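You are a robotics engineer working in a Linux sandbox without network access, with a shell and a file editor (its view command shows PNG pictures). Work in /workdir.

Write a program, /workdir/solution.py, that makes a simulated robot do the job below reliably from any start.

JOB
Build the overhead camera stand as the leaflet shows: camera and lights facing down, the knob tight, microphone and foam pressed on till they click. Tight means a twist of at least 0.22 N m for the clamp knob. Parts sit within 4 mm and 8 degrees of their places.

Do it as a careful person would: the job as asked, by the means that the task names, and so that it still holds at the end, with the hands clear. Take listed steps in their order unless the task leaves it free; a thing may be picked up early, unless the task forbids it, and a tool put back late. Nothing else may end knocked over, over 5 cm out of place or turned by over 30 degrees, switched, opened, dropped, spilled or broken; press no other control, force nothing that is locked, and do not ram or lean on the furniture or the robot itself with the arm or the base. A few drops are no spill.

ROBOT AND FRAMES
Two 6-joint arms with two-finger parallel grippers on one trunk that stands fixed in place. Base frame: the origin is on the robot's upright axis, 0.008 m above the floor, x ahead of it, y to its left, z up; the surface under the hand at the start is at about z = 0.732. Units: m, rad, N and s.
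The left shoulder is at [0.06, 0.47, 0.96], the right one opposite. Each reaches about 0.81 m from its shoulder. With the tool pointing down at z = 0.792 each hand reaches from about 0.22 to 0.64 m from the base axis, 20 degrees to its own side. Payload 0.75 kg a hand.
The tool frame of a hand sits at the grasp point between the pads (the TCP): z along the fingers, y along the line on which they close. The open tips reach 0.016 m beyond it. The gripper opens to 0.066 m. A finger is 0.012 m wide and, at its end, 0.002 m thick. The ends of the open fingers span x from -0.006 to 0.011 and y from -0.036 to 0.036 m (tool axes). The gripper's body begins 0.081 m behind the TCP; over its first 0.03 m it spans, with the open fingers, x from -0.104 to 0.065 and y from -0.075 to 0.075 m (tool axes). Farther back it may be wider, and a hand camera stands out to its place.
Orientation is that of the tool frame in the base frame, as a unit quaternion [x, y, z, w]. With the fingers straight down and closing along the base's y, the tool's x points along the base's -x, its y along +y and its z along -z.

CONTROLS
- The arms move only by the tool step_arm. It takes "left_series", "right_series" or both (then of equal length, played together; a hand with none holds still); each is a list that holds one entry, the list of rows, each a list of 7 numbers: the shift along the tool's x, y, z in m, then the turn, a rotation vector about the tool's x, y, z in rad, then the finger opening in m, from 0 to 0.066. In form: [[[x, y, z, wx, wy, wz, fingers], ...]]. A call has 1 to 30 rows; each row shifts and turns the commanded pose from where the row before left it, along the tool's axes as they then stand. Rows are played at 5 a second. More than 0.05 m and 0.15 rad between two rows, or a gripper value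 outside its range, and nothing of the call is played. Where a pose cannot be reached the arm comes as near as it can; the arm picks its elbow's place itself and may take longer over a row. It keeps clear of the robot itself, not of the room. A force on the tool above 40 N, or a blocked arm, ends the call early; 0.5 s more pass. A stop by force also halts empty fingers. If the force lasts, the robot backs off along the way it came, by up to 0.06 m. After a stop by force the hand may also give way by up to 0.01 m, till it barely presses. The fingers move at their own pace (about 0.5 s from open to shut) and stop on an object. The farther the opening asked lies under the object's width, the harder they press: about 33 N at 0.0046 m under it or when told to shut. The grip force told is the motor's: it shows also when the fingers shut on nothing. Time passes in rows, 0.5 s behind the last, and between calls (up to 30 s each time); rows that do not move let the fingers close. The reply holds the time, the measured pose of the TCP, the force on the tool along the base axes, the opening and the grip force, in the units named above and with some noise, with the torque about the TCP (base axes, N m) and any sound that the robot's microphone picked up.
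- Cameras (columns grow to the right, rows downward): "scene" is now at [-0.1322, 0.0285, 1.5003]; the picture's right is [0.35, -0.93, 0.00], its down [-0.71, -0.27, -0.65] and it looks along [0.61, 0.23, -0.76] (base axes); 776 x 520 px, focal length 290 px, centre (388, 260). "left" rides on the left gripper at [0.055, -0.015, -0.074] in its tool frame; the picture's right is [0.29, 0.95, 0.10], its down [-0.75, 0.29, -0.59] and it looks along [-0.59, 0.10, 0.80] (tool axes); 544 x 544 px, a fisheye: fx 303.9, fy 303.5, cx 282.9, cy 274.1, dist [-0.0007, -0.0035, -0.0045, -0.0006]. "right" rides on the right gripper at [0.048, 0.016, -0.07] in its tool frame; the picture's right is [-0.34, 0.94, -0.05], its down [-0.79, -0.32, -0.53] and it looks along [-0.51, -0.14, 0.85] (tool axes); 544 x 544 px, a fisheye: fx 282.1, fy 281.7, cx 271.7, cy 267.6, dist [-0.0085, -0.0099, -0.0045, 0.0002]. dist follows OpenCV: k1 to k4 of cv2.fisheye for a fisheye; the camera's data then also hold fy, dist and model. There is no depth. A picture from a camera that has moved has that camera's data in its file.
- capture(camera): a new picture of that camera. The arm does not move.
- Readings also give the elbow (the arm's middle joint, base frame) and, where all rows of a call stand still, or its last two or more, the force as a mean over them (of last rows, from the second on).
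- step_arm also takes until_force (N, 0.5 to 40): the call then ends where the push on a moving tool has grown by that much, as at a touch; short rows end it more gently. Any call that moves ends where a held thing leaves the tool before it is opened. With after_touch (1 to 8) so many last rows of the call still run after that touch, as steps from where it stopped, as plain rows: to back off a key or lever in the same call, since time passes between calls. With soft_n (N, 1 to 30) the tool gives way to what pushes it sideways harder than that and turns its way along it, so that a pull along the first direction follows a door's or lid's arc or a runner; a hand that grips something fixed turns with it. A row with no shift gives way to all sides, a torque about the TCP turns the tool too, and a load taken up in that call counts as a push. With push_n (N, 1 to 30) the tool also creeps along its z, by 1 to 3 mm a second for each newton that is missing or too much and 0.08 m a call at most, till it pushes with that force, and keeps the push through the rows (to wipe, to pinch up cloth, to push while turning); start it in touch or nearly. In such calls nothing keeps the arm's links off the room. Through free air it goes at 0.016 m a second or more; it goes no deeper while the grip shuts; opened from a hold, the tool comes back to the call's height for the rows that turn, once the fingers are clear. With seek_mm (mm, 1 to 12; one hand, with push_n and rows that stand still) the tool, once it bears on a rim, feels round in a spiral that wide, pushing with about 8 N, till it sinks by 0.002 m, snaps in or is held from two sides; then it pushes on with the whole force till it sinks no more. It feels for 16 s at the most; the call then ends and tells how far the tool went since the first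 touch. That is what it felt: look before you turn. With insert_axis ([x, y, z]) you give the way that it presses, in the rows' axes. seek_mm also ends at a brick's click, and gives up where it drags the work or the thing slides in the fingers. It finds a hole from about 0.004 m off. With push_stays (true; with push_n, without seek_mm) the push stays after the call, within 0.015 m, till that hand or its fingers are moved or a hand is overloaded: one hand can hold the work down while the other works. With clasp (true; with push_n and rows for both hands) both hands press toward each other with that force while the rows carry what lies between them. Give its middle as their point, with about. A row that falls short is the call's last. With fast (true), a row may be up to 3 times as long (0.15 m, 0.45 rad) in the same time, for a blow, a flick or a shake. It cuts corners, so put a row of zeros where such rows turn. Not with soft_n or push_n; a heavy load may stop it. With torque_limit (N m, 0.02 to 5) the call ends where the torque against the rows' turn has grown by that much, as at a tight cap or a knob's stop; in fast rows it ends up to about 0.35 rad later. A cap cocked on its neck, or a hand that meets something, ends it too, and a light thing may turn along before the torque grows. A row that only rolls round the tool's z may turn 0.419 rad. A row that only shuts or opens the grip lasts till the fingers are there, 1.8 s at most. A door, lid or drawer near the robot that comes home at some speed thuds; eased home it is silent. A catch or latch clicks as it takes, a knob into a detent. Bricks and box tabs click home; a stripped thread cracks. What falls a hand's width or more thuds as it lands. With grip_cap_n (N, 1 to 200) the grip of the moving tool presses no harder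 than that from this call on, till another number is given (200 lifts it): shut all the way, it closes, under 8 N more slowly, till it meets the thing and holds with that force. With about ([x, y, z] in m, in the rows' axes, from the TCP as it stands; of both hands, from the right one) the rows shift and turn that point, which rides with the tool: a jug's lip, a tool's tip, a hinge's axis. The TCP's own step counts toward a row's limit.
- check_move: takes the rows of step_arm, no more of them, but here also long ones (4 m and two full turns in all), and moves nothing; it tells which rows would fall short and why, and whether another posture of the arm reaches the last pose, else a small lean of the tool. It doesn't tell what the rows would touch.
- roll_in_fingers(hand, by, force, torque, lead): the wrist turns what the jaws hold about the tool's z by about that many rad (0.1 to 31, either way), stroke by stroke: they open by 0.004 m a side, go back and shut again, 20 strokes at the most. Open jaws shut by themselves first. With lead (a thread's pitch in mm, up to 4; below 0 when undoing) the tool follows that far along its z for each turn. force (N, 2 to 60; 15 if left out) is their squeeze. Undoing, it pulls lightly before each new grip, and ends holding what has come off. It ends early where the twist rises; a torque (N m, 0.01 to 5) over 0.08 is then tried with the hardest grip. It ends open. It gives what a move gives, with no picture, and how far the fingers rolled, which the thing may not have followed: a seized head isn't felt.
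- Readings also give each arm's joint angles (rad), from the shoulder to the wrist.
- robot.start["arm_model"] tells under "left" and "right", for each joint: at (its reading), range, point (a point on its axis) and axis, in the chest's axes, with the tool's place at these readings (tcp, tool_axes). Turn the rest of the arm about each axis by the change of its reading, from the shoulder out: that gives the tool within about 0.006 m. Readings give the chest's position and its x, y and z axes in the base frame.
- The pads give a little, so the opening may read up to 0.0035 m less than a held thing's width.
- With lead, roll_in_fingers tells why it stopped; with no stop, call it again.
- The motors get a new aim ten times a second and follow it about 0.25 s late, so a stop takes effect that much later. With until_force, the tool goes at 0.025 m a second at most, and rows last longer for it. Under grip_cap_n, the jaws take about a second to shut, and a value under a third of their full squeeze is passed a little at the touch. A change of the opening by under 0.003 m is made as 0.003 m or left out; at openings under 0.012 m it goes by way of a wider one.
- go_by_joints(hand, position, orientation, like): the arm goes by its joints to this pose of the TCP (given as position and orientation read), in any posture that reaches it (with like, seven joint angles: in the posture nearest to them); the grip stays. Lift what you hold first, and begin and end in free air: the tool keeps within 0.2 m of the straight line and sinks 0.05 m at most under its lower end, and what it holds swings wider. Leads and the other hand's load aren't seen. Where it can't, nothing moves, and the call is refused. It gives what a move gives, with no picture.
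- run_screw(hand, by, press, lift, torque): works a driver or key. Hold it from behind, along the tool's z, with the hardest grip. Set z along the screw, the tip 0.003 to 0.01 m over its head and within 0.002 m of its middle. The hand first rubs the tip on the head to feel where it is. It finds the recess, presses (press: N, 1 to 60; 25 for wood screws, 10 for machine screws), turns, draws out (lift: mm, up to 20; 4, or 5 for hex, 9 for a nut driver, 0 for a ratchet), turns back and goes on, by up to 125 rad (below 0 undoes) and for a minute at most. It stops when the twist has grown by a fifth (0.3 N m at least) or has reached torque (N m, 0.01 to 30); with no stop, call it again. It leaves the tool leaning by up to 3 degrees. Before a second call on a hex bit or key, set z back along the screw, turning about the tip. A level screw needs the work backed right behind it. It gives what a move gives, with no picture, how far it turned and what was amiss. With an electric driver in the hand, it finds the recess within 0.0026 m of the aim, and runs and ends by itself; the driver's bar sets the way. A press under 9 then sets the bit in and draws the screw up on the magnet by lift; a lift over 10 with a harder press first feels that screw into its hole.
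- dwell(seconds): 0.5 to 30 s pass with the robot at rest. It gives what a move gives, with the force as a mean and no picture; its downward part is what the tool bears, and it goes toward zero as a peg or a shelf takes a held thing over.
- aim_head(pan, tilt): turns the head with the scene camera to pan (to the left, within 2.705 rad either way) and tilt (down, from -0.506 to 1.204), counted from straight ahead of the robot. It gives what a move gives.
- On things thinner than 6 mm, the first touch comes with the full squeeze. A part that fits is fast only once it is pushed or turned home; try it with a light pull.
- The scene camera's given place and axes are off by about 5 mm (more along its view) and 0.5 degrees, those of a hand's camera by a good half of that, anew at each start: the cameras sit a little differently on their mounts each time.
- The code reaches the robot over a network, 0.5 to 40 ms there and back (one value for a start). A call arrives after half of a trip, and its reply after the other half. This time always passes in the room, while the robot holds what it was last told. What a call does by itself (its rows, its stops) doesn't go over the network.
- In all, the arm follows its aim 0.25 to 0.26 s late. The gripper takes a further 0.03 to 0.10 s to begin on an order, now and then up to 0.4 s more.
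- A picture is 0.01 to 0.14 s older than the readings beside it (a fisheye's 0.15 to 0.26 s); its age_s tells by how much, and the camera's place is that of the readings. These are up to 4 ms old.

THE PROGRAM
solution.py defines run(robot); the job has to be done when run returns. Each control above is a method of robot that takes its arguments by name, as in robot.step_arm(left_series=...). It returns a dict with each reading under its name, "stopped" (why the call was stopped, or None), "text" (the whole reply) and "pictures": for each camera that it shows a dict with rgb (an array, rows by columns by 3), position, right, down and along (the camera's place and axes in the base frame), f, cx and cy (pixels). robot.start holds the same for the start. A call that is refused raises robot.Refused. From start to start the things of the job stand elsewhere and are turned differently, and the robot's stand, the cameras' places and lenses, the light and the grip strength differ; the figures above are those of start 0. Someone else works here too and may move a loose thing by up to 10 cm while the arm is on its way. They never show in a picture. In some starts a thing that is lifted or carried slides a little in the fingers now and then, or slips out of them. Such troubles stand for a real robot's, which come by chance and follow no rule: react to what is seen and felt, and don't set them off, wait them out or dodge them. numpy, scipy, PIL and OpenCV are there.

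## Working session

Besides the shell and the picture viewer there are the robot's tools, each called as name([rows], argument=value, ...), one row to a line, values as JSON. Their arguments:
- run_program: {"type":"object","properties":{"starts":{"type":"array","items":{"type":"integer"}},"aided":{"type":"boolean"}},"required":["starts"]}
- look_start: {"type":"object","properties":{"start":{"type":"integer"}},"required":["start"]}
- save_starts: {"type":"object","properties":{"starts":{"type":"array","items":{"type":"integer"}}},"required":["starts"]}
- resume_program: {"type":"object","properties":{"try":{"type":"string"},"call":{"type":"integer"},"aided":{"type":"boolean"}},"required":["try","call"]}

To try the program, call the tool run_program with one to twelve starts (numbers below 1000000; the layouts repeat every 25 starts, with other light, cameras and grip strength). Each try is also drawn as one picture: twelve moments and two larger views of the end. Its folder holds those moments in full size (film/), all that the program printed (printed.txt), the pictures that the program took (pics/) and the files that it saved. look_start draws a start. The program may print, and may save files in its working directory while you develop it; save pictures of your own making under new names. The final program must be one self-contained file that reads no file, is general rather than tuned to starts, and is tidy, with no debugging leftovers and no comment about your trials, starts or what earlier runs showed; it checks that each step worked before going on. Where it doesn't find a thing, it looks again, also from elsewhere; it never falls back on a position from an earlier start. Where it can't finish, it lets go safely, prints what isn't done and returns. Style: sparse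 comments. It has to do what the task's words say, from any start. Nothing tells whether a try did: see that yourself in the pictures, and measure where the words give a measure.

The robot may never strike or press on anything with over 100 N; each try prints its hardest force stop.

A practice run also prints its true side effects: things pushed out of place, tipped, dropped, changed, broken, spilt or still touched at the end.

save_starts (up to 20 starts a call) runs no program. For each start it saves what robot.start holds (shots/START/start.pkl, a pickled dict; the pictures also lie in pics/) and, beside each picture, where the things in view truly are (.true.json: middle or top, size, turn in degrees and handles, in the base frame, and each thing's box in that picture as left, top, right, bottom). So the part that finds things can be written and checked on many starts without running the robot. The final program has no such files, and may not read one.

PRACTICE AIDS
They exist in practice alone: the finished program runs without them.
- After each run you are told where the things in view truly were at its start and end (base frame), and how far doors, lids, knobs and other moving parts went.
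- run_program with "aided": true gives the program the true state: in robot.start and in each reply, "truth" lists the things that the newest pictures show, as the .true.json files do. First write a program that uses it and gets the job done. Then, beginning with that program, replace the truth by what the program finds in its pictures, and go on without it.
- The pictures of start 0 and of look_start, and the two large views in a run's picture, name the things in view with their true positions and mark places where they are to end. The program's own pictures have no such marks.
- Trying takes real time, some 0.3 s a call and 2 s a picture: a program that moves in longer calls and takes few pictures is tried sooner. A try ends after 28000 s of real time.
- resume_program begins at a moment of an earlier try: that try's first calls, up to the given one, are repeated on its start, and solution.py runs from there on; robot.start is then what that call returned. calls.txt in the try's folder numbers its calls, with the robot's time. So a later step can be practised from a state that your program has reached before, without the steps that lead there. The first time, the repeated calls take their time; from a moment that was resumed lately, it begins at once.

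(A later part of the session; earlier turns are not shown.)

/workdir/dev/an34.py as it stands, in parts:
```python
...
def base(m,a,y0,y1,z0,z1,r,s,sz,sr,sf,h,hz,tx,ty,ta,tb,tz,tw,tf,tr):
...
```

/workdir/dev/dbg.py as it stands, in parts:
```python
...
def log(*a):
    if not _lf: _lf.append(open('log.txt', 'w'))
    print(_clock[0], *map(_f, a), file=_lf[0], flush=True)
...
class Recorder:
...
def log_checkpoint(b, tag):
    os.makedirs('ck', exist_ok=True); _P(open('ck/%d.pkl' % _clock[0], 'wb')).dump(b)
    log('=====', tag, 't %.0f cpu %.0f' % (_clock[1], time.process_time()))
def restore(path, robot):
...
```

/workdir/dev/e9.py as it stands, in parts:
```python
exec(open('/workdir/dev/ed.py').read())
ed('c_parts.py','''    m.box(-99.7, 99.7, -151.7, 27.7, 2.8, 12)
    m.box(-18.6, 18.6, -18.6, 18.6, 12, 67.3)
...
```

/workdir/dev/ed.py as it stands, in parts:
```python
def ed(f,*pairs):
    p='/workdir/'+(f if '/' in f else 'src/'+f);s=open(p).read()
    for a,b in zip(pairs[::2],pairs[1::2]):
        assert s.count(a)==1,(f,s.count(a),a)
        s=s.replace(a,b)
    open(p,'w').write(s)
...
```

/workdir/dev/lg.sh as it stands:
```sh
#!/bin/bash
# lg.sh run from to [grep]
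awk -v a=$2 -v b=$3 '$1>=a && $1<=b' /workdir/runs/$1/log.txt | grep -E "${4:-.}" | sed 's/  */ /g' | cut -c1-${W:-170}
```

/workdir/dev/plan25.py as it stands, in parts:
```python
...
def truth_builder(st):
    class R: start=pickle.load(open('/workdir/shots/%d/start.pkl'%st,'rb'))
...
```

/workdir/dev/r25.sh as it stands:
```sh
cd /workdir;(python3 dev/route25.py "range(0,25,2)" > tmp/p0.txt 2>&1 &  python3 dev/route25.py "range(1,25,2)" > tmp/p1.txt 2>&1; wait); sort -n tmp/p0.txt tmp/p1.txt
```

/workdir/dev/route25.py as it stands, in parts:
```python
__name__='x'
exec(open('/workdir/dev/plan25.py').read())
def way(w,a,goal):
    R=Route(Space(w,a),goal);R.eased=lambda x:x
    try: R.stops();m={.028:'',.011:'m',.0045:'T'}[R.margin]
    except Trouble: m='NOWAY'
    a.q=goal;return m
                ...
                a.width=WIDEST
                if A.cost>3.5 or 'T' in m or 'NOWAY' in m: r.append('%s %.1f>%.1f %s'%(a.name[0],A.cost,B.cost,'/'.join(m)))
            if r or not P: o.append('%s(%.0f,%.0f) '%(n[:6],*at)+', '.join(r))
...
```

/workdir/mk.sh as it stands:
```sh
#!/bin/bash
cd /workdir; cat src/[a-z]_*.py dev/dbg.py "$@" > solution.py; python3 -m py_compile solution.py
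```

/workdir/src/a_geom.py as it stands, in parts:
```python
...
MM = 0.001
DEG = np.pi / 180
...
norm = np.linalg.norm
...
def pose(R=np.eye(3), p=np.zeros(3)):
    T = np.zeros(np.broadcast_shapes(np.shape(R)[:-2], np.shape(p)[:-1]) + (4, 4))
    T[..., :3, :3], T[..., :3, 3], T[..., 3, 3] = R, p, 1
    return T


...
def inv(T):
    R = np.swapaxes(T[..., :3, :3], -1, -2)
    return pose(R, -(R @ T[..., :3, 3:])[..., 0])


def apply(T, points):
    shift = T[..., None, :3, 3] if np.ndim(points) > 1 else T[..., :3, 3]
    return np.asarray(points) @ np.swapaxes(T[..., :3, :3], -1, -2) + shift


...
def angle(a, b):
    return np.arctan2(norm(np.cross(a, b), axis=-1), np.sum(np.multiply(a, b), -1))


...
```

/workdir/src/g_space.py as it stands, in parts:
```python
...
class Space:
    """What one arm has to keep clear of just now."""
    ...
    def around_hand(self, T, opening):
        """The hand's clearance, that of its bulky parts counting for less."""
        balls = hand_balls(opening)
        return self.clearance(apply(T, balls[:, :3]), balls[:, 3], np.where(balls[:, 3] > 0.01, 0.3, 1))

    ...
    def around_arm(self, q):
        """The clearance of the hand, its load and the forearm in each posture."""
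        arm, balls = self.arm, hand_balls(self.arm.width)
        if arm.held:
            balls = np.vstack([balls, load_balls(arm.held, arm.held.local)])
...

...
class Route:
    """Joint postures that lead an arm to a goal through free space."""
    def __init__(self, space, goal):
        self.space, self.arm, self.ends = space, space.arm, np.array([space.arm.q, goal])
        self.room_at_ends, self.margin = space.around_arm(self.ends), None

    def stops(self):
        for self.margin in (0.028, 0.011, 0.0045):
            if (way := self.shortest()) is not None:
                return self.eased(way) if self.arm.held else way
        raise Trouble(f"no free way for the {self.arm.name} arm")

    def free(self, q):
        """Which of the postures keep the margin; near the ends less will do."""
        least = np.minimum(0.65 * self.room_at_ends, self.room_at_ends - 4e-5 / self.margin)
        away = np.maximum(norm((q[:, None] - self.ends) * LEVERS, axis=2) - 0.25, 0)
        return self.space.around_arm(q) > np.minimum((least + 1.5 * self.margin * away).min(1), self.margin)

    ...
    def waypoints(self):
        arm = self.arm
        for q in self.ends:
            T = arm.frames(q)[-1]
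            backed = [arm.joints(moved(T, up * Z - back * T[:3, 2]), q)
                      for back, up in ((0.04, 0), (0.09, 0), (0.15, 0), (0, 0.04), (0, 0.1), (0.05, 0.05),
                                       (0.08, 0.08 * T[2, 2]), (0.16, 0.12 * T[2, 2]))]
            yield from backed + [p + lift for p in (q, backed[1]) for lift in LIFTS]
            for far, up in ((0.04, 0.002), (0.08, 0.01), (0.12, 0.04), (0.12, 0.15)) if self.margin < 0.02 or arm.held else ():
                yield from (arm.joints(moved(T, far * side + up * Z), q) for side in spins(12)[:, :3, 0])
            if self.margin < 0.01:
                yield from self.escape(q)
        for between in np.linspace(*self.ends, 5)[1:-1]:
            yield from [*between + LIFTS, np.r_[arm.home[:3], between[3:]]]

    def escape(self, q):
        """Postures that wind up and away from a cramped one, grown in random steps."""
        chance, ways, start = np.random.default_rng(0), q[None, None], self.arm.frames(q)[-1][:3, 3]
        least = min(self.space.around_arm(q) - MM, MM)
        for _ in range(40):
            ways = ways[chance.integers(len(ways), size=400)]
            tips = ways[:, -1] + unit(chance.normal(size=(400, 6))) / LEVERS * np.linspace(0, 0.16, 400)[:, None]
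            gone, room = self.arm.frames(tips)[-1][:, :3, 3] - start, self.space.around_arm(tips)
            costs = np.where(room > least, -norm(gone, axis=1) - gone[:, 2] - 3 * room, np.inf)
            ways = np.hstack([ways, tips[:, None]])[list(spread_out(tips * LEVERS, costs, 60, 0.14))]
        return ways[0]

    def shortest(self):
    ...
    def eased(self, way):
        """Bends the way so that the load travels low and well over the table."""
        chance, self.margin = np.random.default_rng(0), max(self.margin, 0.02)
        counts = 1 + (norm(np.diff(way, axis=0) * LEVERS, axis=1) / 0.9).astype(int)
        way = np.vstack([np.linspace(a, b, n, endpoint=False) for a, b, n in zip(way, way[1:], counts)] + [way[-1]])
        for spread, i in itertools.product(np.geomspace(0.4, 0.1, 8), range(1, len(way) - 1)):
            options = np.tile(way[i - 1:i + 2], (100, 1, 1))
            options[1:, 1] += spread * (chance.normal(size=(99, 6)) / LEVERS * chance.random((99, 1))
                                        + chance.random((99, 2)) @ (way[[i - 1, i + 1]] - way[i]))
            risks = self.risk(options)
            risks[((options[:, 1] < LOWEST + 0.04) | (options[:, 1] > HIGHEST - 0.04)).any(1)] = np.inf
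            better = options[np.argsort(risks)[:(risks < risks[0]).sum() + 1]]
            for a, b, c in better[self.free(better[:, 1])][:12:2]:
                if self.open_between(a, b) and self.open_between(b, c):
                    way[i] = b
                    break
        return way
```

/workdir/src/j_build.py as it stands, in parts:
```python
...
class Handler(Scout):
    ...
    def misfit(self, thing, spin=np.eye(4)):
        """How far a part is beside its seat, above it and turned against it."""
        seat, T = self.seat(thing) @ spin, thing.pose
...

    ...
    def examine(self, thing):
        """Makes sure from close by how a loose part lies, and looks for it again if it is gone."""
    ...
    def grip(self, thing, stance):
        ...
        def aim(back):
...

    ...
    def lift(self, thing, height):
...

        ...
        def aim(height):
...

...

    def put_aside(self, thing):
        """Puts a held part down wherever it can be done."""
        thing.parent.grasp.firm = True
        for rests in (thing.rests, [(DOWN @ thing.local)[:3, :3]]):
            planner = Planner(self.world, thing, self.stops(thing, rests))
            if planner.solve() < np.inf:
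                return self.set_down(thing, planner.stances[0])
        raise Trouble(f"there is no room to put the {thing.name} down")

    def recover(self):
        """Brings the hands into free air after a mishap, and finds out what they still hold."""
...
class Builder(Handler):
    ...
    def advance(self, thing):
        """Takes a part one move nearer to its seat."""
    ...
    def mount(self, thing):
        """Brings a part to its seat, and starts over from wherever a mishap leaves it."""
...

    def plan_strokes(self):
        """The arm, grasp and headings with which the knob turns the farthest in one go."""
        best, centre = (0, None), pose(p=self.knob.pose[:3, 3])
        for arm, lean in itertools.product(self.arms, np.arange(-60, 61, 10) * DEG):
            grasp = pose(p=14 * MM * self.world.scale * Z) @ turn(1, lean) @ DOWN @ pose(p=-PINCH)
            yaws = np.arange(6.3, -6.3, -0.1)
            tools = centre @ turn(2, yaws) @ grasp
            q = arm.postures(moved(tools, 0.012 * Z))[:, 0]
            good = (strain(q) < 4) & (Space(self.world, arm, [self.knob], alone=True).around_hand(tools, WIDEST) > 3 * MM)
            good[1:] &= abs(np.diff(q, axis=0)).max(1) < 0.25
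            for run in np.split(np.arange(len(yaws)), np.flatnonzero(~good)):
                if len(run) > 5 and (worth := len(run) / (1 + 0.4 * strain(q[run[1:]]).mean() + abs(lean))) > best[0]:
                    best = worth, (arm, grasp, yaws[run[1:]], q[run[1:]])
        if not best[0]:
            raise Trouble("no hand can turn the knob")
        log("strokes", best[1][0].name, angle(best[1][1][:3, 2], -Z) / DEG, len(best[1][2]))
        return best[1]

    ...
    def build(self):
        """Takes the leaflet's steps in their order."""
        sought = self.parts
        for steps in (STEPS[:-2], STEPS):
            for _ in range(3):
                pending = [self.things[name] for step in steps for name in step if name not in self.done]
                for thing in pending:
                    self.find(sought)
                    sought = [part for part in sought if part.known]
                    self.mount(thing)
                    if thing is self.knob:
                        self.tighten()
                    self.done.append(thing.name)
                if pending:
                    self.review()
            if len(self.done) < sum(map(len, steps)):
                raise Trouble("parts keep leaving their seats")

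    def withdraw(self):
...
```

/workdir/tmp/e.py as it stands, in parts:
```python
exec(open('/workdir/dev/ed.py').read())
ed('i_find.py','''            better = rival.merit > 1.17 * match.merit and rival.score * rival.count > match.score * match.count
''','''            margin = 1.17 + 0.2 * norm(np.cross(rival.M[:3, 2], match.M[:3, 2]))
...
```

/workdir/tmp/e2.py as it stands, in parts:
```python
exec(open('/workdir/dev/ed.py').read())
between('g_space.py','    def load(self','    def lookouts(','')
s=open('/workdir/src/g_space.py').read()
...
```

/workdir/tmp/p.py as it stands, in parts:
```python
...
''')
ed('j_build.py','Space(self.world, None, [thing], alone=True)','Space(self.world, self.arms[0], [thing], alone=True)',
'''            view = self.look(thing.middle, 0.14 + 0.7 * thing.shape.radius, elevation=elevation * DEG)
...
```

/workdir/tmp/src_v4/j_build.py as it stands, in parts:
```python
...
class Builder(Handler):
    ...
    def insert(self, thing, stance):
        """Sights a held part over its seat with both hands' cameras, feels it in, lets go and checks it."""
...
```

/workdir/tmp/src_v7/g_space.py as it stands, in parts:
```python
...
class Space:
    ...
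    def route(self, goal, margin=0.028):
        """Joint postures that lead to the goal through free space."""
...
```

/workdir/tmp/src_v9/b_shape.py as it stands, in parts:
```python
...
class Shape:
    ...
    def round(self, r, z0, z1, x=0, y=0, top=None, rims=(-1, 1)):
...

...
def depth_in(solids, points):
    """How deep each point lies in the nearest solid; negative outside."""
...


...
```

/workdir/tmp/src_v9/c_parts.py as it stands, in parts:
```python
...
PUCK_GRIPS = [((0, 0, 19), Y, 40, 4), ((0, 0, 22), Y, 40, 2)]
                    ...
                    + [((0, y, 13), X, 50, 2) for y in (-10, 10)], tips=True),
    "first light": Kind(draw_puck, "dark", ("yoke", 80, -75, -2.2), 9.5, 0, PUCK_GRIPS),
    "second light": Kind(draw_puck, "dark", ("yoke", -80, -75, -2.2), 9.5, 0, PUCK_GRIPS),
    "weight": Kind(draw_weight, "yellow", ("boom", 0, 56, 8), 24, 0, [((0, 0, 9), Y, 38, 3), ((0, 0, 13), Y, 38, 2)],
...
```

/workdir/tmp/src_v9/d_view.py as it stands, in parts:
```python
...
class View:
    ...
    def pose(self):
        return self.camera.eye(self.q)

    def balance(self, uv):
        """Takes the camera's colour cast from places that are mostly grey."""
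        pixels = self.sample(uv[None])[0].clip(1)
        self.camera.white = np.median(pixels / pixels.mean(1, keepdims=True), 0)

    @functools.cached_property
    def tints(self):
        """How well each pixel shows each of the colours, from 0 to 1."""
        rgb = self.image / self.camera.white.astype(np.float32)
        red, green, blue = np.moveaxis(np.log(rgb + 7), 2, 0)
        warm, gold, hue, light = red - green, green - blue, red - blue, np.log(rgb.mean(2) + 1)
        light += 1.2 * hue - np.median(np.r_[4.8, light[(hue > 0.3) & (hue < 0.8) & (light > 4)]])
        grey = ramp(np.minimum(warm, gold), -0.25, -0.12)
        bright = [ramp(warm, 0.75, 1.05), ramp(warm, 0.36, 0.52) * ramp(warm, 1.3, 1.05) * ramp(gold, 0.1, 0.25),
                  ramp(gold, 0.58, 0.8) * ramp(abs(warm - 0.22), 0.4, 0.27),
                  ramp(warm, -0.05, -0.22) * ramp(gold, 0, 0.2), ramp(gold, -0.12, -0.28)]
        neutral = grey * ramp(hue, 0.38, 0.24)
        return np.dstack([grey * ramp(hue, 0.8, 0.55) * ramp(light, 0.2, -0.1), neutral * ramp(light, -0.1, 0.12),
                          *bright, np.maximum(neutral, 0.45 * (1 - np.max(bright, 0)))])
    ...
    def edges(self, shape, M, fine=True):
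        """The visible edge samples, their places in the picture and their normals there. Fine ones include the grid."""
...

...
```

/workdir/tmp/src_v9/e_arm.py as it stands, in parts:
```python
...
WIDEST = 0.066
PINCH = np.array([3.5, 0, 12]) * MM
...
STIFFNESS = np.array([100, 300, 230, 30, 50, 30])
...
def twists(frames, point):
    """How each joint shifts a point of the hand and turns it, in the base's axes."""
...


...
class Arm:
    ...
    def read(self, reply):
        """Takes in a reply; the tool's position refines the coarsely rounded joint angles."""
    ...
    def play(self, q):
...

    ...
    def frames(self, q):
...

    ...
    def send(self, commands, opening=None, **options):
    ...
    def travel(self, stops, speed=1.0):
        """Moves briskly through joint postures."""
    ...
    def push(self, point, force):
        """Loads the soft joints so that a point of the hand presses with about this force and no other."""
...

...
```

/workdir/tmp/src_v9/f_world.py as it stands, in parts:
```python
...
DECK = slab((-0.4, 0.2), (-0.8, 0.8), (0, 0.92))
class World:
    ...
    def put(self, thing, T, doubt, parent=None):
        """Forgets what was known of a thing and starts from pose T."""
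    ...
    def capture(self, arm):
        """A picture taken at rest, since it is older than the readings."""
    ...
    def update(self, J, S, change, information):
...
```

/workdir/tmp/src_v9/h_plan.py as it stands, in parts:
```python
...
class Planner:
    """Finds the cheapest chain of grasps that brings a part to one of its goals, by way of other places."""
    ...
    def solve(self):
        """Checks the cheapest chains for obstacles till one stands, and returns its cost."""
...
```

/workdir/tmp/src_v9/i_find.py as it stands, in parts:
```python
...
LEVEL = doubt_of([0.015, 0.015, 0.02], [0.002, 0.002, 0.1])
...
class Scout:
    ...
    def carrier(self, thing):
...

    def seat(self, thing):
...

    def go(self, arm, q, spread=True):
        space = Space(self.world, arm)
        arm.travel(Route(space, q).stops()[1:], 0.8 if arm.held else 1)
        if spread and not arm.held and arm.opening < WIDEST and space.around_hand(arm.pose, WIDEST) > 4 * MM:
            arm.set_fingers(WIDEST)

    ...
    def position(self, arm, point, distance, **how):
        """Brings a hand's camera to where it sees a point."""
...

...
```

```bash
cd /workdir && cat > dev/an71.py <<'E'
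__name__='x'
exec(open('/workdir/dev/plan25.py').read())
o=[]
for st in range(25):
    b=truth_builder(st);w=b.world;P={t.name:t.middle for t in b.parts if t.known}
    for n in ('post','yoke','boom'): t=b.things[n];w.put(t,b.seat(t),LEVEL,b.carrier(t))
    roof=np.vstack([apply(b.things[n].pose,b.things[n].shape.edges[:,:3]) for n in ('yoke','boom')])
    for n,p in P.items():
        if n in('post','yoke'): continue
        d=norm((roof-p)[:,:2],axis=1).min();e=-depth_in([DECK],p[None])[0]
        if d<.12: o.append((d+e,st,n,round(d*1000),round(e*1000),apply(inv(b.base.pose),p)[:2].round(3)*1000))
for x in sorted(o)[:24]: print('%.0f'%(x[0]*1000),*x[1:])
print(sorted((x[3],x[1],x[2]) for x in o)[:12])
E
python3 dev/an71.py
```

```text
125 21 weight 50 75 [ -43. -168.]
131 0 knob 51 80 [-135. -131.]
157 14 weight 79 78 [ -66. -192.]
161 11 foam 96 65 [ 142. -183.]
170 13 weight 63 107 [-141. -145.]
171 8 spacer 68 103 [  56. -186.]
171 2 second light 84 87 [   1. -204.]
177 21 second light 68 109 [-153. -132.]
192 11 knob 95 97 [-135. -185.]
195 14 first light 38 157 [-137. -102.]
196 16 foam 74 122 [ 115. -165.]
205 17 second light 82 123 [   7. -200.]
211 15 weight 76 135 [-163. -141.]
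211 23 second light 84 127 [-173. -138.]
213 9 microphone 67 146 [  62. -175.]
217 16 knob 32 185 [-130.  -54.]
219 19 spacer 75 144 [  75. -179.]
220 8 weight 115 105 [-184. -176.]
222 2 boom 50 172 [ 147. -103.]
223 1 camera 81 142 [ -2. 147.]
242 12 weight 118 124 [-211. -131.]
244 5 first light 81 163 [ -60. -190.]
244 11 microphone 40 204 [141. -43.]
245 1 knob 76 169 [ 157. -137.]
[(32, 16, 'knob'), (38, 14, 'first light'), (40, 5, 'weight'), (40, 11, 'microphone'), (44, 3, 'microphone'), (44, 11, 'spacer'), (45, 13, 'knob'), (46, 12, 'spacer'), (50, 2, 'boom'), (50, 5, 'boom'), (50, 21, 'weight'), (51, 0, 'knob')]
```

```bash
cd /workdir && python3 - <<'E'
import sys;sys.path.insert(0,'dev')
from ed import *
ed('g_space.py','''        self.room_at_ends, self.margin = space.around_arm(self.ends), None

    def stops(self):
        for self.margin in (0.028, 0.011, 0.0045):
            if (way := self.shortest()) is not None:
                return self.eased(way) if self.arm.held else way
''','''        self.room_at_ends, self.margin, self.allowance, self.cramped = space.around_arm(self.ends), None, None, False

    def stops(self):
        for self.margin, self.allowance in np.array([(28, 1.5), (11, 3.5), (4.5, 3), (1, 3), (1, 9)]) * MM:
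            self.cramped = self.margin < 0.01
            if (way := self.shortest()) is not None:
                return self.eased(way) if self.arm.held else way
''','self.room_at_ends - 4e-5 / self.margin)','self.room_at_ends - self.allowance)',
'''            if self.margin < 0.01:
                yield from self.escape(q)
''','''        if self.cramped:
            yield from self.escapes
''',
'''        chance, self.margin = np.random.default_rng(0), max(self.margin, 0.02)
''','''        chance, self.margin, self.allowance = np.random.default_rng(0), max(self.margin, 0.02), 1.5 * MM
''',
'''    def escape(self, q):
''','''    @functools.cached_property
    def escapes(self):
        return [stop for q in self.ends[self.room_at_ends < 0.025] for stop in self.escape(q)]

    def escape(self, q):
''')
ed('i_find.py','''        space = Space(self.world, arm)
        arm.travel(Route(space, q).stops()[1:], 0.8 if arm.held else 1)
        if spread and not arm.held and arm.opening < WIDEST and space.around_hand(arm.pose, WIDEST) > 4 * MM:
''','''        route = Route(Space(self.world, arm), q)
        arm.travel(route.stops()[1:], 0.3 if route.cramped else 0.8 if arm.held else 1)
        if spread and not arm.held and arm.opening < WIDEST and route.space.around_hand(arm.pose, WIDEST) > 4 * MM:
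''')
ed('c_parts.py','''("yoke", 80, -75, -2.2), 9.5, 0, PUCK_GRIPS)''','''("yoke", 80, -75, -2.2), 9.5, 0, PUCK_GRIPS, drop=3)''',
'''("yoke", -80, -75, -2.2), 9.5, 0, PUCK_GRIPS)''','''("yoke", -80, -75, -2.2), 9.5, 0, PUCK_GRIPS, drop=3)''')
ed('j_build.py','''    def put_aside(self, thing):
        """Puts a held part down wherever it can be done."""
''','''    def put_aside(self, thing, places=()):
        """Puts a held part down at one of the places, or without them wherever it can be done."""
''','Planner(self.world, thing, self.stops(thing, rests))','Planner(self.world, thing, places or self.stops(thing, rests))',
'''    def plan_strokes(self):
''','''    def clear_front(self):
        """Takes parts out of the gap between the robot and the stand, before the yoke and the boom narrow it."""
        yoke, boom = self.things["yoke"], self.things["boom"]
        overhang = np.vstack([apply(self.seat(part), part.shape.edges[:, :3]) for part in (yoke, boom)])

        def width_at(point):
            return norm((overhang - point)[:, :2], axis=1).min() - depth_in([DECK], point[None])[0]

        for thing in 2 * [part for part in self.parts if part is not yoke and part.parent is None]:
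            try:
                if thing.known and width_at(thing.middle) < 0.15 and self.examine(thing):
                    log_checkpoint(self, "clear " + thing.name)
                    places = [place for place in self.stops(thing, thing.rests) if width_at(place.T[:3, 3]) > 0.3]
                    planner = Planner(self.world, thing, places)
                    if planner.solve() < np.inf:
                        self.grip(thing, planner.stances[0])
                        self.lift(thing, planner.stances[0].hover)
                        self.put_aside(thing, places)
            except Trouble:
                log("TROUBLE in clearing")
                self.recover()
                self.withdraw()

    def plan_strokes(self):
''','''                    self.mount(thing)
                    if thing is self.knob:
''','''                    if thing.name == "yoke":
                        self.clear_front()
                    self.mount(thing)
                    if thing is self.knob:
''')
ed('dev/route25.py',"{.028:'',.011:'m',.0045:'T'}[R.margin]","{28:'',11:'m',4:'T',1:'TT%.0f'%(R.allowance*1000)}[int(R.margin*1000+.1)]","'T' in m or","'T' in str(m) or")
E
sed -n '/def waypoints/,/def shortest/p' src/g_space.py
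cat > dev/exp2.py <<'E'
def run(robot):
    r = Recorder(robot)
    b = restore('/workdir/runs/036_start130/ck/1471.pkl', r)
    t = b.things['microphone']
    def press(thing, slide):
        arm = thing.parent
        other = b.other(arm)
        b.position(other, thing.middle, 0.13, elevation=15 * DEG, across=arm.pose[:3, 0])
        r.capture(camera=other.name); r.capture(camera=arm.name)
        for force in range(6, 40, 4):
            if not thing.clicked and arm.force[2] < 33:
                arm.push(thing.middle, -force * b.seat(thing)[:3, 2])
                rep = r.capture(camera=other.name); r.capture(camera=arm.name)
                print(force, np.array(b.misfit(thing)) * 1000, (thing.pose - b.seat(thing))[:3, 3] * 1000, arm.force, arm.width, arm.reply.get('heard'), [(x['name'][-4:], x.get('centre'), x.get('tilt')) for x in rep['truth'] if x['name'] in ('microphone', 'boom', 'stand base')])
        print('tool', arm.pose[:3, :3].T)
    b.press = press
    b.advance(t)
E
./mk.sh dev/exp2.py; (python3 dev/route25.py "[8,11,21,2]" > tmp/r4.txt 2>&1 &)
```

```text
    def waypoints(self):
        arm = self.arm
        for q in self.ends:
            T = arm.frames(q)[-1]
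            backed = [arm.joints(moved(T, up * Z - back * T[:3, 2]), q)
                      for back, up in ((0.04, 0), (0.09, 0), (0.15, 0), (0, 0.04), (0, 0.1), (0.05, 0.05),
                                       (0.08, 0.08 * T[2, 2]), (0.16, 0.12 * T[2, 2]))]
            yield from backed + [p + lift for p in (q, backed[1]) for lift in LIFTS]
            for far, up in ((0.04, 0.002), (0.08, 0.01), (0.12, 0.04), (0.12, 0.15)) if self.margin < 0.02 or arm.held else ():
                yield from (arm.joints(moved(T, far * side + up * Z), q) for side in spins(12)[:, :3, 0])
        if self.cramped:
            yield from self.escapes
        for between in np.linspace(*self.ends, 5)[1:-1]:
            yield from [*between + LIFTS, np.r_[arm.home[:3], between[3:]]]

    def escapes(self):
        return [stop for q in self.ends[self.room_at_ends < 0.025] for stop in self.escape(q)]

    def escape(self, q):
        """Postures that wind up and away from a cramped one, grown in random steps."""
        chance, ways, start = np.random.default_rng(0), q[None, None], self.arm.frames(q)[-1][:3, 3]
        least = min(self.space.around_arm(q) - MM, MM)
        for _ in range(40):
            ways = ways[chance.integers(len(ways), size=400)]
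            tips = ways[:, -1] + unit(chance.normal(size=(400, 6))) / LEVERS * np.linspace(0, 0.16, 400)[:, None]
            gone, room = self.arm.frames(tips)[-1][:, :3, 3] - start, self.space.around_arm(tips)
            costs = np.where(room > least, -norm(gone, axis=1) - gone[:, 2] - 3 * room, np.inf)
            ways = np.hstack([ways, tips[:, None]])[list(spread_out(tips * LEVERS, costs, 60, 0.14))]
        return ways[0]

    def shortest(self):
```

resume_program(try="036_start130", call=1471, aided=true)

```text
start 130: the program crashed; ended at 2192 s after 38 calls; force stops 0; side effects: none; picture: runs/041_start130/film.png
truly, at the start (base frame, m): stand base middle [0.49, 0.02, 0.782], turned -95.0 degrees; post middle [0.639, 0.001, 0.76], turned 76.0 degrees; lamp yoke middle [0.638, 0.307, 0.766], turned -38.0 degrees; spacer block middle [0.376, 0.183, 0.749], turned -9.0 degrees; boom middle [0.476, -0.124, 0.769], turned 70.0 degrees; washer middle [0.527, 0.236, 0.758], turned 102.0 degrees; counterweight middle [0.504, 0.154, 0.759], turned -2.0 degrees; camera middle [0.586, -0.228, 0.764], turned 120.0 degrees; puck light middle [0.363, 0.091, 0.756], turned -23.0 degrees; puck light middle [0.391, 0.341, 0.756], turned 149.0 degrees; spare battery middle [0.345, -0.233, 0.755], turned 5.0 degrees; clamp knob middle [0.455, 0.227, 0.76], turned 50.0 degrees; microphone middle [0.528, -0.351, 0.758], turned -140.0 degrees; foam windshield middle [0.477, -0.259, 0.762], turned -39.0 degrees; camera stand board middle [0.54, 0.016, 0.751], turned -95.0 degrees
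truly, at the end (base frame, m): stand base middle [0.49, 0.02, 0.782], turned -95.0 degrees; post middle [0.546, 0.015, 0.865], turned 85.0 degrees; lamp yoke middle [0.507, 0.019, 0.91], turned -95.0 degrees; spacer block middle [0.546, 0.015, 0.927], turned 174.0 degrees; boom middle [0.521, 0.018, 0.948], turned -96.0 degrees; washer middle [0.546, 0.015, 0.955], turned 177.0 degrees; counterweight middle [0.597, 0.011, 0.949], turned 58.0 degrees; camera middle [0.454, 0.024, 0.948], turned -94.0 degrees; puck light middle [0.47, -0.053, 0.911], turned -17.0 degrees; puck light middle [0.438, 0.169, 0.763], turned -173.0 degrees; spare battery middle [0.542, -0.041, 0.772], turned -96.0 degrees; clamp knob middle [0.545, 0.015, 0.966], turned 150.0 degrees; microphone middle [0.501, 0.02, 0.96], turned -129.0 degrees; foam windshield middle [0.477, -0.259, 0.762], turned -39.0 degrees; camera stand board middle [0.54, 0.016, 0.751], turned -95.0 degrees; camera stand leaflet middle [0.813, -0.058, 0.872], turned -100.0 degrees
6 [ 1.952 -1.096 17.306] [-1.764  0.82  -1.109] [-3.9  2.6  7.8] 0.0101 None [('base', [0.49, 0.02, 0.782], 0), ('boom', [0.521, 0.016, 0.948], 1), ('hone', [0.502, 0.017, 0.96], 7)]
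10 [ 4.689 -2.428 24.374] [-3.109  3.494 -2.45 ] [-2.2  1.  12.2] 0.0101 None [('base', [0.49, 0.02, 0.782], 0), ('boom', [0.52, 0.016, 0.948], 1), ('hone', [0.501, 0.018, 0.959], 3)]
14 [ 8.32  -3.755 31.917] [-4.333  7.086 -3.786] [ 2.1 -1.7 16. ] 0.0101 None [('base', [0.49, 0.02, 0.782], 0), ('boom', [0.52, 0.017, 0.948], 1), ('hone', [0.501, 0.02, 0.959], 5)]
18 [11.549 -4.729 45.063] [-5.825  9.953 -4.771] [ 0.3 -1.8 19.4] 0.0098 None [('base', [0.49, 0.02, 0.782], 0), ('boom', [0.52, 0.019, 0.948], 1), ('hone', [0.5, 0.022, 0.959], 7)]
22 [13.099 -5.014 51.624] [-6.225 11.506 -5.059] [ 4.  -6.3 23. ] 0.0101 None [('base', [0.49, 0.02, 0.782], 0), ('boom', [0.52, 0.019, 0.948], 1), ('hone', [0.499, 0.023, 0.959], 7)]
26 [14.183 -5.266 55.748] [-6.617 12.525 -5.313] [  9.5 -11.4  27.3] 0.0101 None [('base', [0.49, 0.02, 0.782], 0), ('boom', [0.519, 0.02, 0.948], 1), ('hone', [0.499, 0.024, 0.959], 8)]
Traceback (most recent call last):
  File "solution.py", line 2511, in run
    b.advance(t)
    ~~~~~~~~~^^^
  File "solution.py", line 2238, in advance
    self.press(thing, 8 * MM)
    ~~~~~~~~~~^^^^^^^^^^^^^^^
  File "solution.py", line 2506, in press
    arm.push(thing.middle, -force * b.seat(thing)[:3, 2])
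    ~~~~~~~~^^^^^^^^^^^^^^^^^^^^^^^^^^^^^^^^^^^^^^^^^^^^^
  File "solution.py", line 903, in push
    self.send(np.linspace(self.command, self.q - sag + lead + np.clip(3 * lead, -band, band), 4)[1:])
    ~~~~~~~~~^^^^^^^^^^^^^^^^^^^^^^^^^^^^^^^^^^^^^^^^^^^^^^^^^^^^^^^^^^^^^^^^^^^^^^^^^^^^^^^^^^^^^^^^
  File "solution.py", line 836, in send
    raise Trouble(f"the {self.name} arm stopped: {reason}")
<run_path>.Trouble: the left arm stopped: stopped in row 3 (left hand): the held thing left the tool; the commanded pose is now the measured one
```

```bash
cd /workdir && cat tmp/r4.txt; W=200 dev/lg.sh 041_start130 0 2000 | head -40; ls runs/041_start130/pics | head -50
```

```text
8 second(-328,-194) l 5.6>1.4 T/T/ 132s
11 post(14,80) r 3.6>2.0 // | weight(-173,-112) r 5.1>2.8 T/T/ 55s
21 post(26,88) r 3.6>2.0 // | weight(-43,-168) l 7.8>0.3 T/T/ | camera(189,146) r 3.9>1.1 // | foam(49,181) l 4.9>2.0 m// 78s
2 post(-31,82) l 3.5>2.0 // | second(1,-204) l 1.0>0.1 m/T/ 54s
1471 plan microphone ((left [0.500 0.020 0.940] lean 30 w 11 0.9) (left [0.500 0.020 0.938] lean 30 w 11 0.9))
1471 misfit microphone 0.1 1.4 0.2
1478 see 1 l microphone track ok 0.52 n63 s1 [0.2 -0.0 -1.1 -2.4 -5.1 -0.0]
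1481 see 2 l microphone track ok 0.57 n58 s1 [0.3 -0.1 -0.7 -7.1 -12.1 -0.0]
1483 l at part [-0.6 0.0 -0.1 -6.9 4.5 -3.6] F [1.4 -1.9 0.1] w 25.5 
1485 l closed 10.89 F [2.1 -1.6 1.6] w 10.1 
1499 FORCE left (0.3 -1.8 19.4)
1502 FORCE left (4 -6.3 23)
1505 FORCE left (9.5 -11.4 27.3)
1508 EVENT thud stopped in row 3 (left hand): the held thing left the tool; the commanded pose is now the measured one
1544_right.json
1544_right.png
1551_left.json
1551_left.png
1554_left.json
1554_left.png
1561_right.json
1561_right.png
1562_left.json
1562_left.png
1564_right.json
1564_right.png
1565_left.json
1565_left.png
1567_right.json
1567_right.png
1568_left.json
1568_left.png
1570_right.json
1570_right.png
1571_left.json
1571_left.png
1573_right.json
1573_right.png
1574_left.json
1574_left.png
1576_right.json
1576_right.png
1577_left.json
1577_left.png
1579_right.json
1579_right.png
1580_left.json
1580_left.png
```

```bash
cd /workdir && python3 - <<'E'
import cv2,numpy as np
d='runs/041_start130/pics/'
def c(n,x,y,r): 
    im=cv2.imread(d+n+'.png');im=(255*(im/255.)**.7).astype('u1');return cv2.resize(im[y-r:y+r,x-r:x+r],(370,370),interpolation=cv2.INTER_CUBIC)
cv2.imwrite('tmp/a.png',np.vstack([np.hstack([c('%d_right'%n,272,250,110) for n in (1561,1564,1570,1576)]),np.hstack([c('%d_left'%n,280,280,100) for n in (1554,1562,1565,1577)])]))
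E
```

```text
(no output)
```

View /workdir/tmp/a.png

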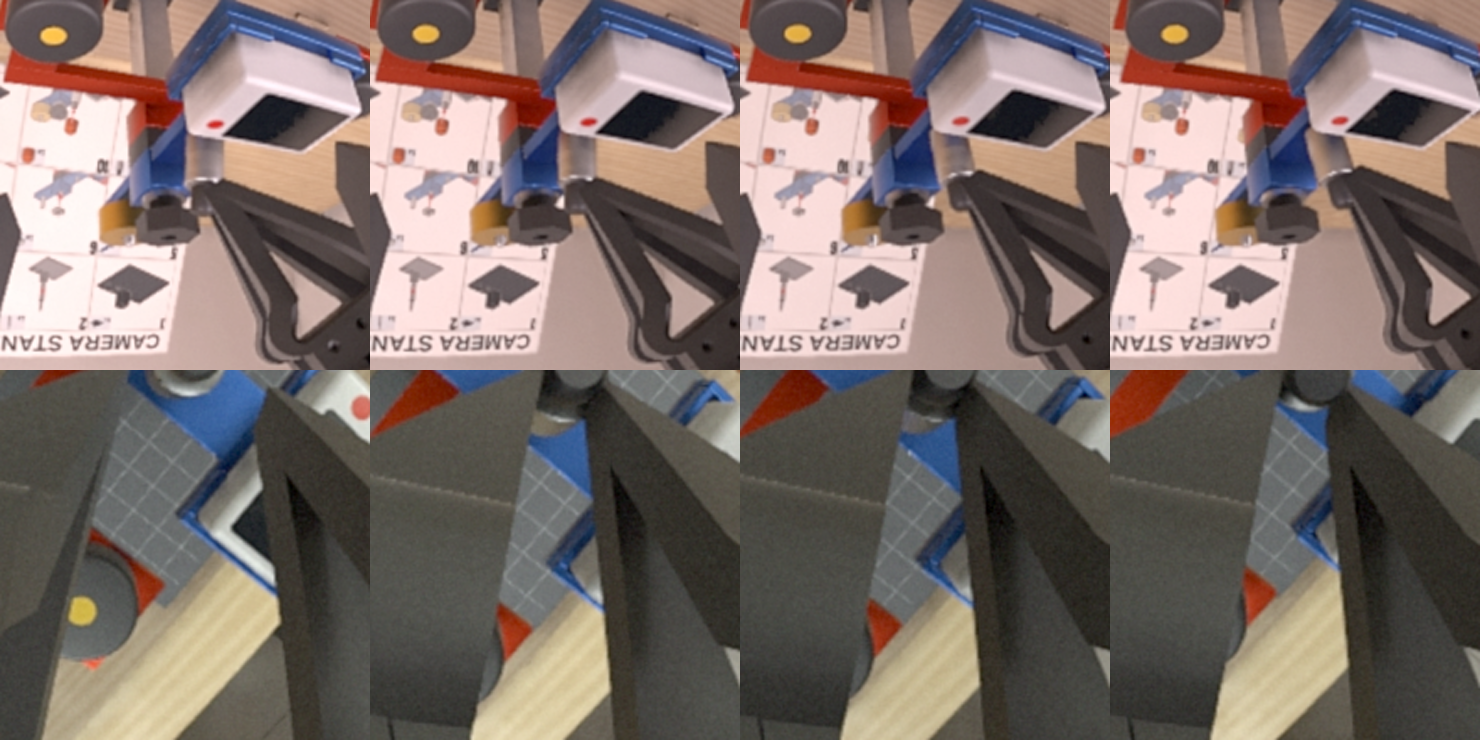

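```bash
cd /workdir && cat > dev/exp2.py <<'E'
def run(robot):
    r = Recorder(robot)
    b = restore('/workdir/runs/036_start130/ck/1471.pkl', r)
    t = b.things['microphone']; cfg = {}
    def show(tag, arm, start):
        rep = r.capture(camera='scene')
        print(tag, 'dq', ((arm.q - start) * 1000).round(1), 'p', ((arm.pinch - apply(arm.frames(start)[-1], PINCH)) * 1000).round(1), 'F', arm.force, arm.reply.get('heard', ''), [(np.round(np.array(x['centre']) * 1000).astype(int).tolist(), x.get('tilt')) for x in rep['truth'] if x['name'] in ('microphone',)])
    def press(thing, slide):
        arm = thing.parent; start = arm.q.copy(); aim = start.copy()
        print(arm.name, 'lean', angle(arm.pose[:3, 2], -Z) / DEG, arm.q, cfg); show(0, arm, start)
        for force in range(3, cfg['top'] + 1, 3):
            if not thing.clicked and arm.force[2] < 28:
                sag, band = arm.play(arm.q)
                lead = twists(arm.frames(arm.q), arm.pinch)[:3].T @ (-force * Z) / STIFFNESS
                aim += cfg['gain'] * (start - arm.q); aim[1] = arm.q[1] + band[1]
                arm.send(np.linspace(arm.command, aim - sag + lead, 4)[1:])
                show(force, arm, start)
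    b.press = press
    for c in (dict(gain=0, top=12), dict(gain=0.8, top=12), dict(gain=0.8, top=12, body=1), dict(gain=0.8, top=30)):
        cfg.clear(); cfg.update(c); t.tried = []
        keep = t.kind.shoulders
        if 'body' in c: t.kind.shoulders = ()
        if not t.clicked: b.advance(t)
        t.kind.shoulders = keep
E
./mk.sh dev/exp2.py
```

```text
(no output)
```

resume_program(try="036_start130", call=1471, aided=true)

```text
start 130: the program ran to its end; ended at 2343 s after 157 calls; force stops 0; side effects: none; picture: runs/042_start130/film.png
truly, at the start (base frame, m): stand base middle [0.49, 0.02, 0.782], turned -95.0 degrees; post middle [0.639, 0.001, 0.76], turned 76.0 degrees; lamp yoke middle [0.638, 0.307, 0.766], turned -38.0 degrees; spacer block middle [0.376, 0.183, 0.749], turned -9.0 degrees; boom middle [0.476, -0.124, 0.769], turned 70.0 degrees; washer middle [0.527, 0.236, 0.758], turned 102.0 degrees; counterweight middle [0.504, 0.154, 0.759], turned -2.0 degrees; camera middle [0.586, -0.228, 0.764], turned 120.0 degrees; puck light middle [0.363, 0.091, 0.756], turned -23.0 degrees; puck light middle [0.391, 0.341, 0.756], turned 149.0 degrees; spare battery middle [0.345, -0.233, 0.755], turned 5.0 degrees; clamp knob middle [0.455, 0.227, 0.76], turned 50.0 degrees; microphone middle [0.528, -0.351, 0.758], turned -140.0 degrees; foam windshield middle [0.477, -0.259, 0.762], turned -39.0 degrees; camera stand board middle [0.54, 0.016, 0.751], turned -95.0 degrees
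truly, at the end (base frame, m): stand base middle [0.49, 0.02, 0.782], turned -95.0 degrees; post middle [0.546, 0.015, 0.865], turned 85.0 degrees; lamp yoke middle [0.508, 0.019, 0.91], turned -95.0 degrees; spacer block middle [0.546, 0.015, 0.927], turned 174.0 degrees; boom middle [0.521, 0.018, 0.948], turned -96.0 degrees; washer middle [0.546, 0.015, 0.955], turned 177.0 degrees; counterweight middle [0.597, 0.011, 0.949], turned 61.0 degrees; camera middle [0.455, 0.025, 0.948], turned -96.0 degrees; puck light middle [0.47, -0.051, 0.911], turned -3.0 degrees; puck light middle [0.484, 0.095, 0.91], turned -119.0 degrees; spare battery middle [0.542, -0.041, 0.772], turned -96.0 degrees; clamp knob middle [0.546, 0.016, 0.966], turned 149.0 degrees; microphone middle [0.502, 0.02, 0.958], turned -99.0 degrees; foam windshield middle [0.477, -0.259, 0.762], turned -39.0 degrees; camera stand board middle [0.54, 0.016, 0.751], turned -95.0 degrees; camera stand leaflet middle [0.813, -0.058, 0.872], turned -100.0 degrees
left lean 31.31481534870401 [-0.751  0.603  1.01  -0.141  0.97   0.11 ] {'gain': 0, 'top': 12}
0 dq [0. 0. 0. 0. 0. 0.] p [0. 0. 0.] F [ 1.8 -3.   0. ]  [([501, 19, 960], 0)]
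3 dq [-0.6  0.1  0.4  1.4  0.3  0. ] p [-0.2  0.  -0.3] F [-3.4  1.9  4.5]  [([501, 19, 959], 1)]
6 dq [-0.8  0.3  1.5  0.3 -2.7  0. ] p [-0.1 -0.4 -0.5] F [-1.1  1.   9.3]  [([501, 19, 959], 1)]
9 dq [-1.9 -0.6  2.3  5.1  0.6 -2. ] p [-0.6  0.2 -0.6] F [-1.3  0.1 11.9]  [([501, 20, 959], 1)]
12 dq [-1.1 -4.8 10.4  3.3 -4.7 -2. ] p [-1.   0.8 -0.7] F [ 3.4 -4.2 15.1]  [([501, 20, 959], 1)]
left lean 30.954404107157174 [-0.749  0.604  1.016 -0.148  0.97   0.112] {'gain': 0.8, 'top': 12}
0 dq [0. 0. 0. 0. 0. 0.] p [0. 0. 0.] F [ 0.9 -1.   1.8]  [([502, 19, 960], 1)]
3 dq [ 0.3 -0.1  4.8 -3.9 -8.2  0. ] p [ 0.1 -0.7 -1. ] F [-1.4  0.9  8.3]  [([502, 18, 959], 1)]
6 dq [ 0.1 -0.6  3.1  1.   0.4  0. ] p [-0.3  0.7 -0.9] F [-0.8 -0.5  8.6]  [([501, 20, 959], 1)]
9 dq [-0.3 -1.   3.1  2.9  2.5  0. ] p [-0.6  1.  -0.9] F [ 1.2 -1.6 10.7]  [([501, 20, 959], 1)]
12 dq [ 0.4 -1.   2.3  1.1  5.   0. ] p [-0.7  1.3 -0.8] F [-0.4  0.3 13.2]  [([501, 20, 959], 1)]
left lean 31.831673308696054 [-0.857  0.663  0.965  0.241  1.038 -0.644] {'gain': 0.8, 'top': 12, 'body': 1}
0 dq [0. 0. 0. 0. 0. 0.] p [0. 0. 0.] F [ 2.2 -1.9  0.3]  [([502, 19, 960], 2)]
3 dq [ 0.5  0.7  0.7 -3.9  0.3  0. ] p [-0.4 -0.  -0.9] F [-0.9  0.7  2.7]  [([501, 19, 960], 2)]
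6 dq [ 0.2  1.   1.  -3.8  1.5  0. ] p [-0.7  0.1 -1.3] F [-2.5  3.3  5.8]  [([501, 19, 959], 2)]
9 dq [-0.   2.4 -1.7 -4.   4.1  0. ] p [-0.7 -0.  -1.4] F [-3.5  3.6  8.2]  [([501, 19, 959], 2)]
12 dq [ 0.   0.2  3.8 -4.  -3.3  0. ] p [-0.7 -0.4 -1.6] F [ 1.6 -2.4 14.8]  [([501, 19, 959], 2)]
left lean 30.85538953941253 [-0.752  0.611  1.002 -0.138  0.979  0.108] {'gain': 0.8, 'top': 30}
0 dq [0. 0. 0. 0. 0. 0.] p [0. 0. 0.] F [-3.5  4.2  0.1]  [([501, 19, 960], 1)]
3 dq [-2.   1.3 -2.3  7.   2.1 -2. ] p [ 0.  -0.1 -0.2] F [0.  0.4 3.3]  [([501, 19, 960], 1)]
6 dq [-1.5  1.9 -1.3  2.2 -1.4 -2. ] p [-0.  -0.7 -0.6] F [-0.6 -0.2  8.9]  [([501, 18, 959], 1)]
9 dq [ 1.2  5.4 -7.6 -6.6  6.   7. ] p [ 0.  -0.7 -0.9] F [-1.   1.2 11.8]  [([501, 19, 959], 1)]
12 dq [ 0.9  5.  -6.5 -4.7  5.4  7. ] p [ 0.1 -0.5 -1. ] F [ 1.5 -2.2 16.3]  [([501, 19, 959], 1)]
15 dq [-0.2  0.8  3.5  1.9  2.9 -2. ] p [-0.7  1.  -2.2] F [ 5.5 -4.6 16.9] snap [([500, 20, 958], 1)]
```

```bash
cd /workdir && grep -n "def push" -A8 src/e_arm.py && grep -n "def press" -A13 src/j_build.py && grep -n "clear_front\|drop=3" src/*.py
```

```text
194:    def push(self, point, force):
195-        """Loads the soft joints so that a point of the hand presses with about this force and no other."""
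196-        sag, band = self.play(self.q)
197-        lead = twists(self.frames(self.q), point)[:3].T @ force / STIFFNESS
198-        self.send(np.linspace(self.command, self.q - sag + lead + np.clip(3 * lead, -band, band), 4)[1:])
199-
200-    def error(self, T, point):
201-        """The shift of a point of the hand and the turn that would bring the tool to T, in the base's axes."""
202-        now = self.pose
358:    def press(self, thing, slide):
359-        """Presses a held part home, harder and harder till it clicks."""
360-        arm = thing.parent
361-        for force in range(6, 40, 4):
362-            if not thing.clicked and arm.force[2] < 31:
363-                arm.push(thing.middle, -force * self.seat(thing)[:3, 2])
364-                log_arm(arm, "press %d" % force, np.array(self.misfit(thing)) * 1000)
365-                aside, above, _ = self.misfit(thing)
366-                if not thing.clicked and (aside > 6 * MM or above < -slide):
367-                    raise Trouble(f"the {thing.name} gives way without a click")
368-
369-    def advance(self, thing):
370-        """Takes a part one move nearer to its seat."""
371-        if thing.parent not in self.arms:
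src/c_parts.py:234:    "first light": Kind(draw_puck, "dark", ("yoke", 80, -75, -2.2), 9.5, 0, PUCK_GRIPS, drop=3),
src/c_parts.py:235:    "second light": Kind(draw_puck, "dark", ("yoke", -80, -75, -2.2), 9.5, 0, PUCK_GRIPS, drop=3),
src/j_build.py:416:    def clear_front(self):
src/j_build.py:534:                        self.clear_front()
```

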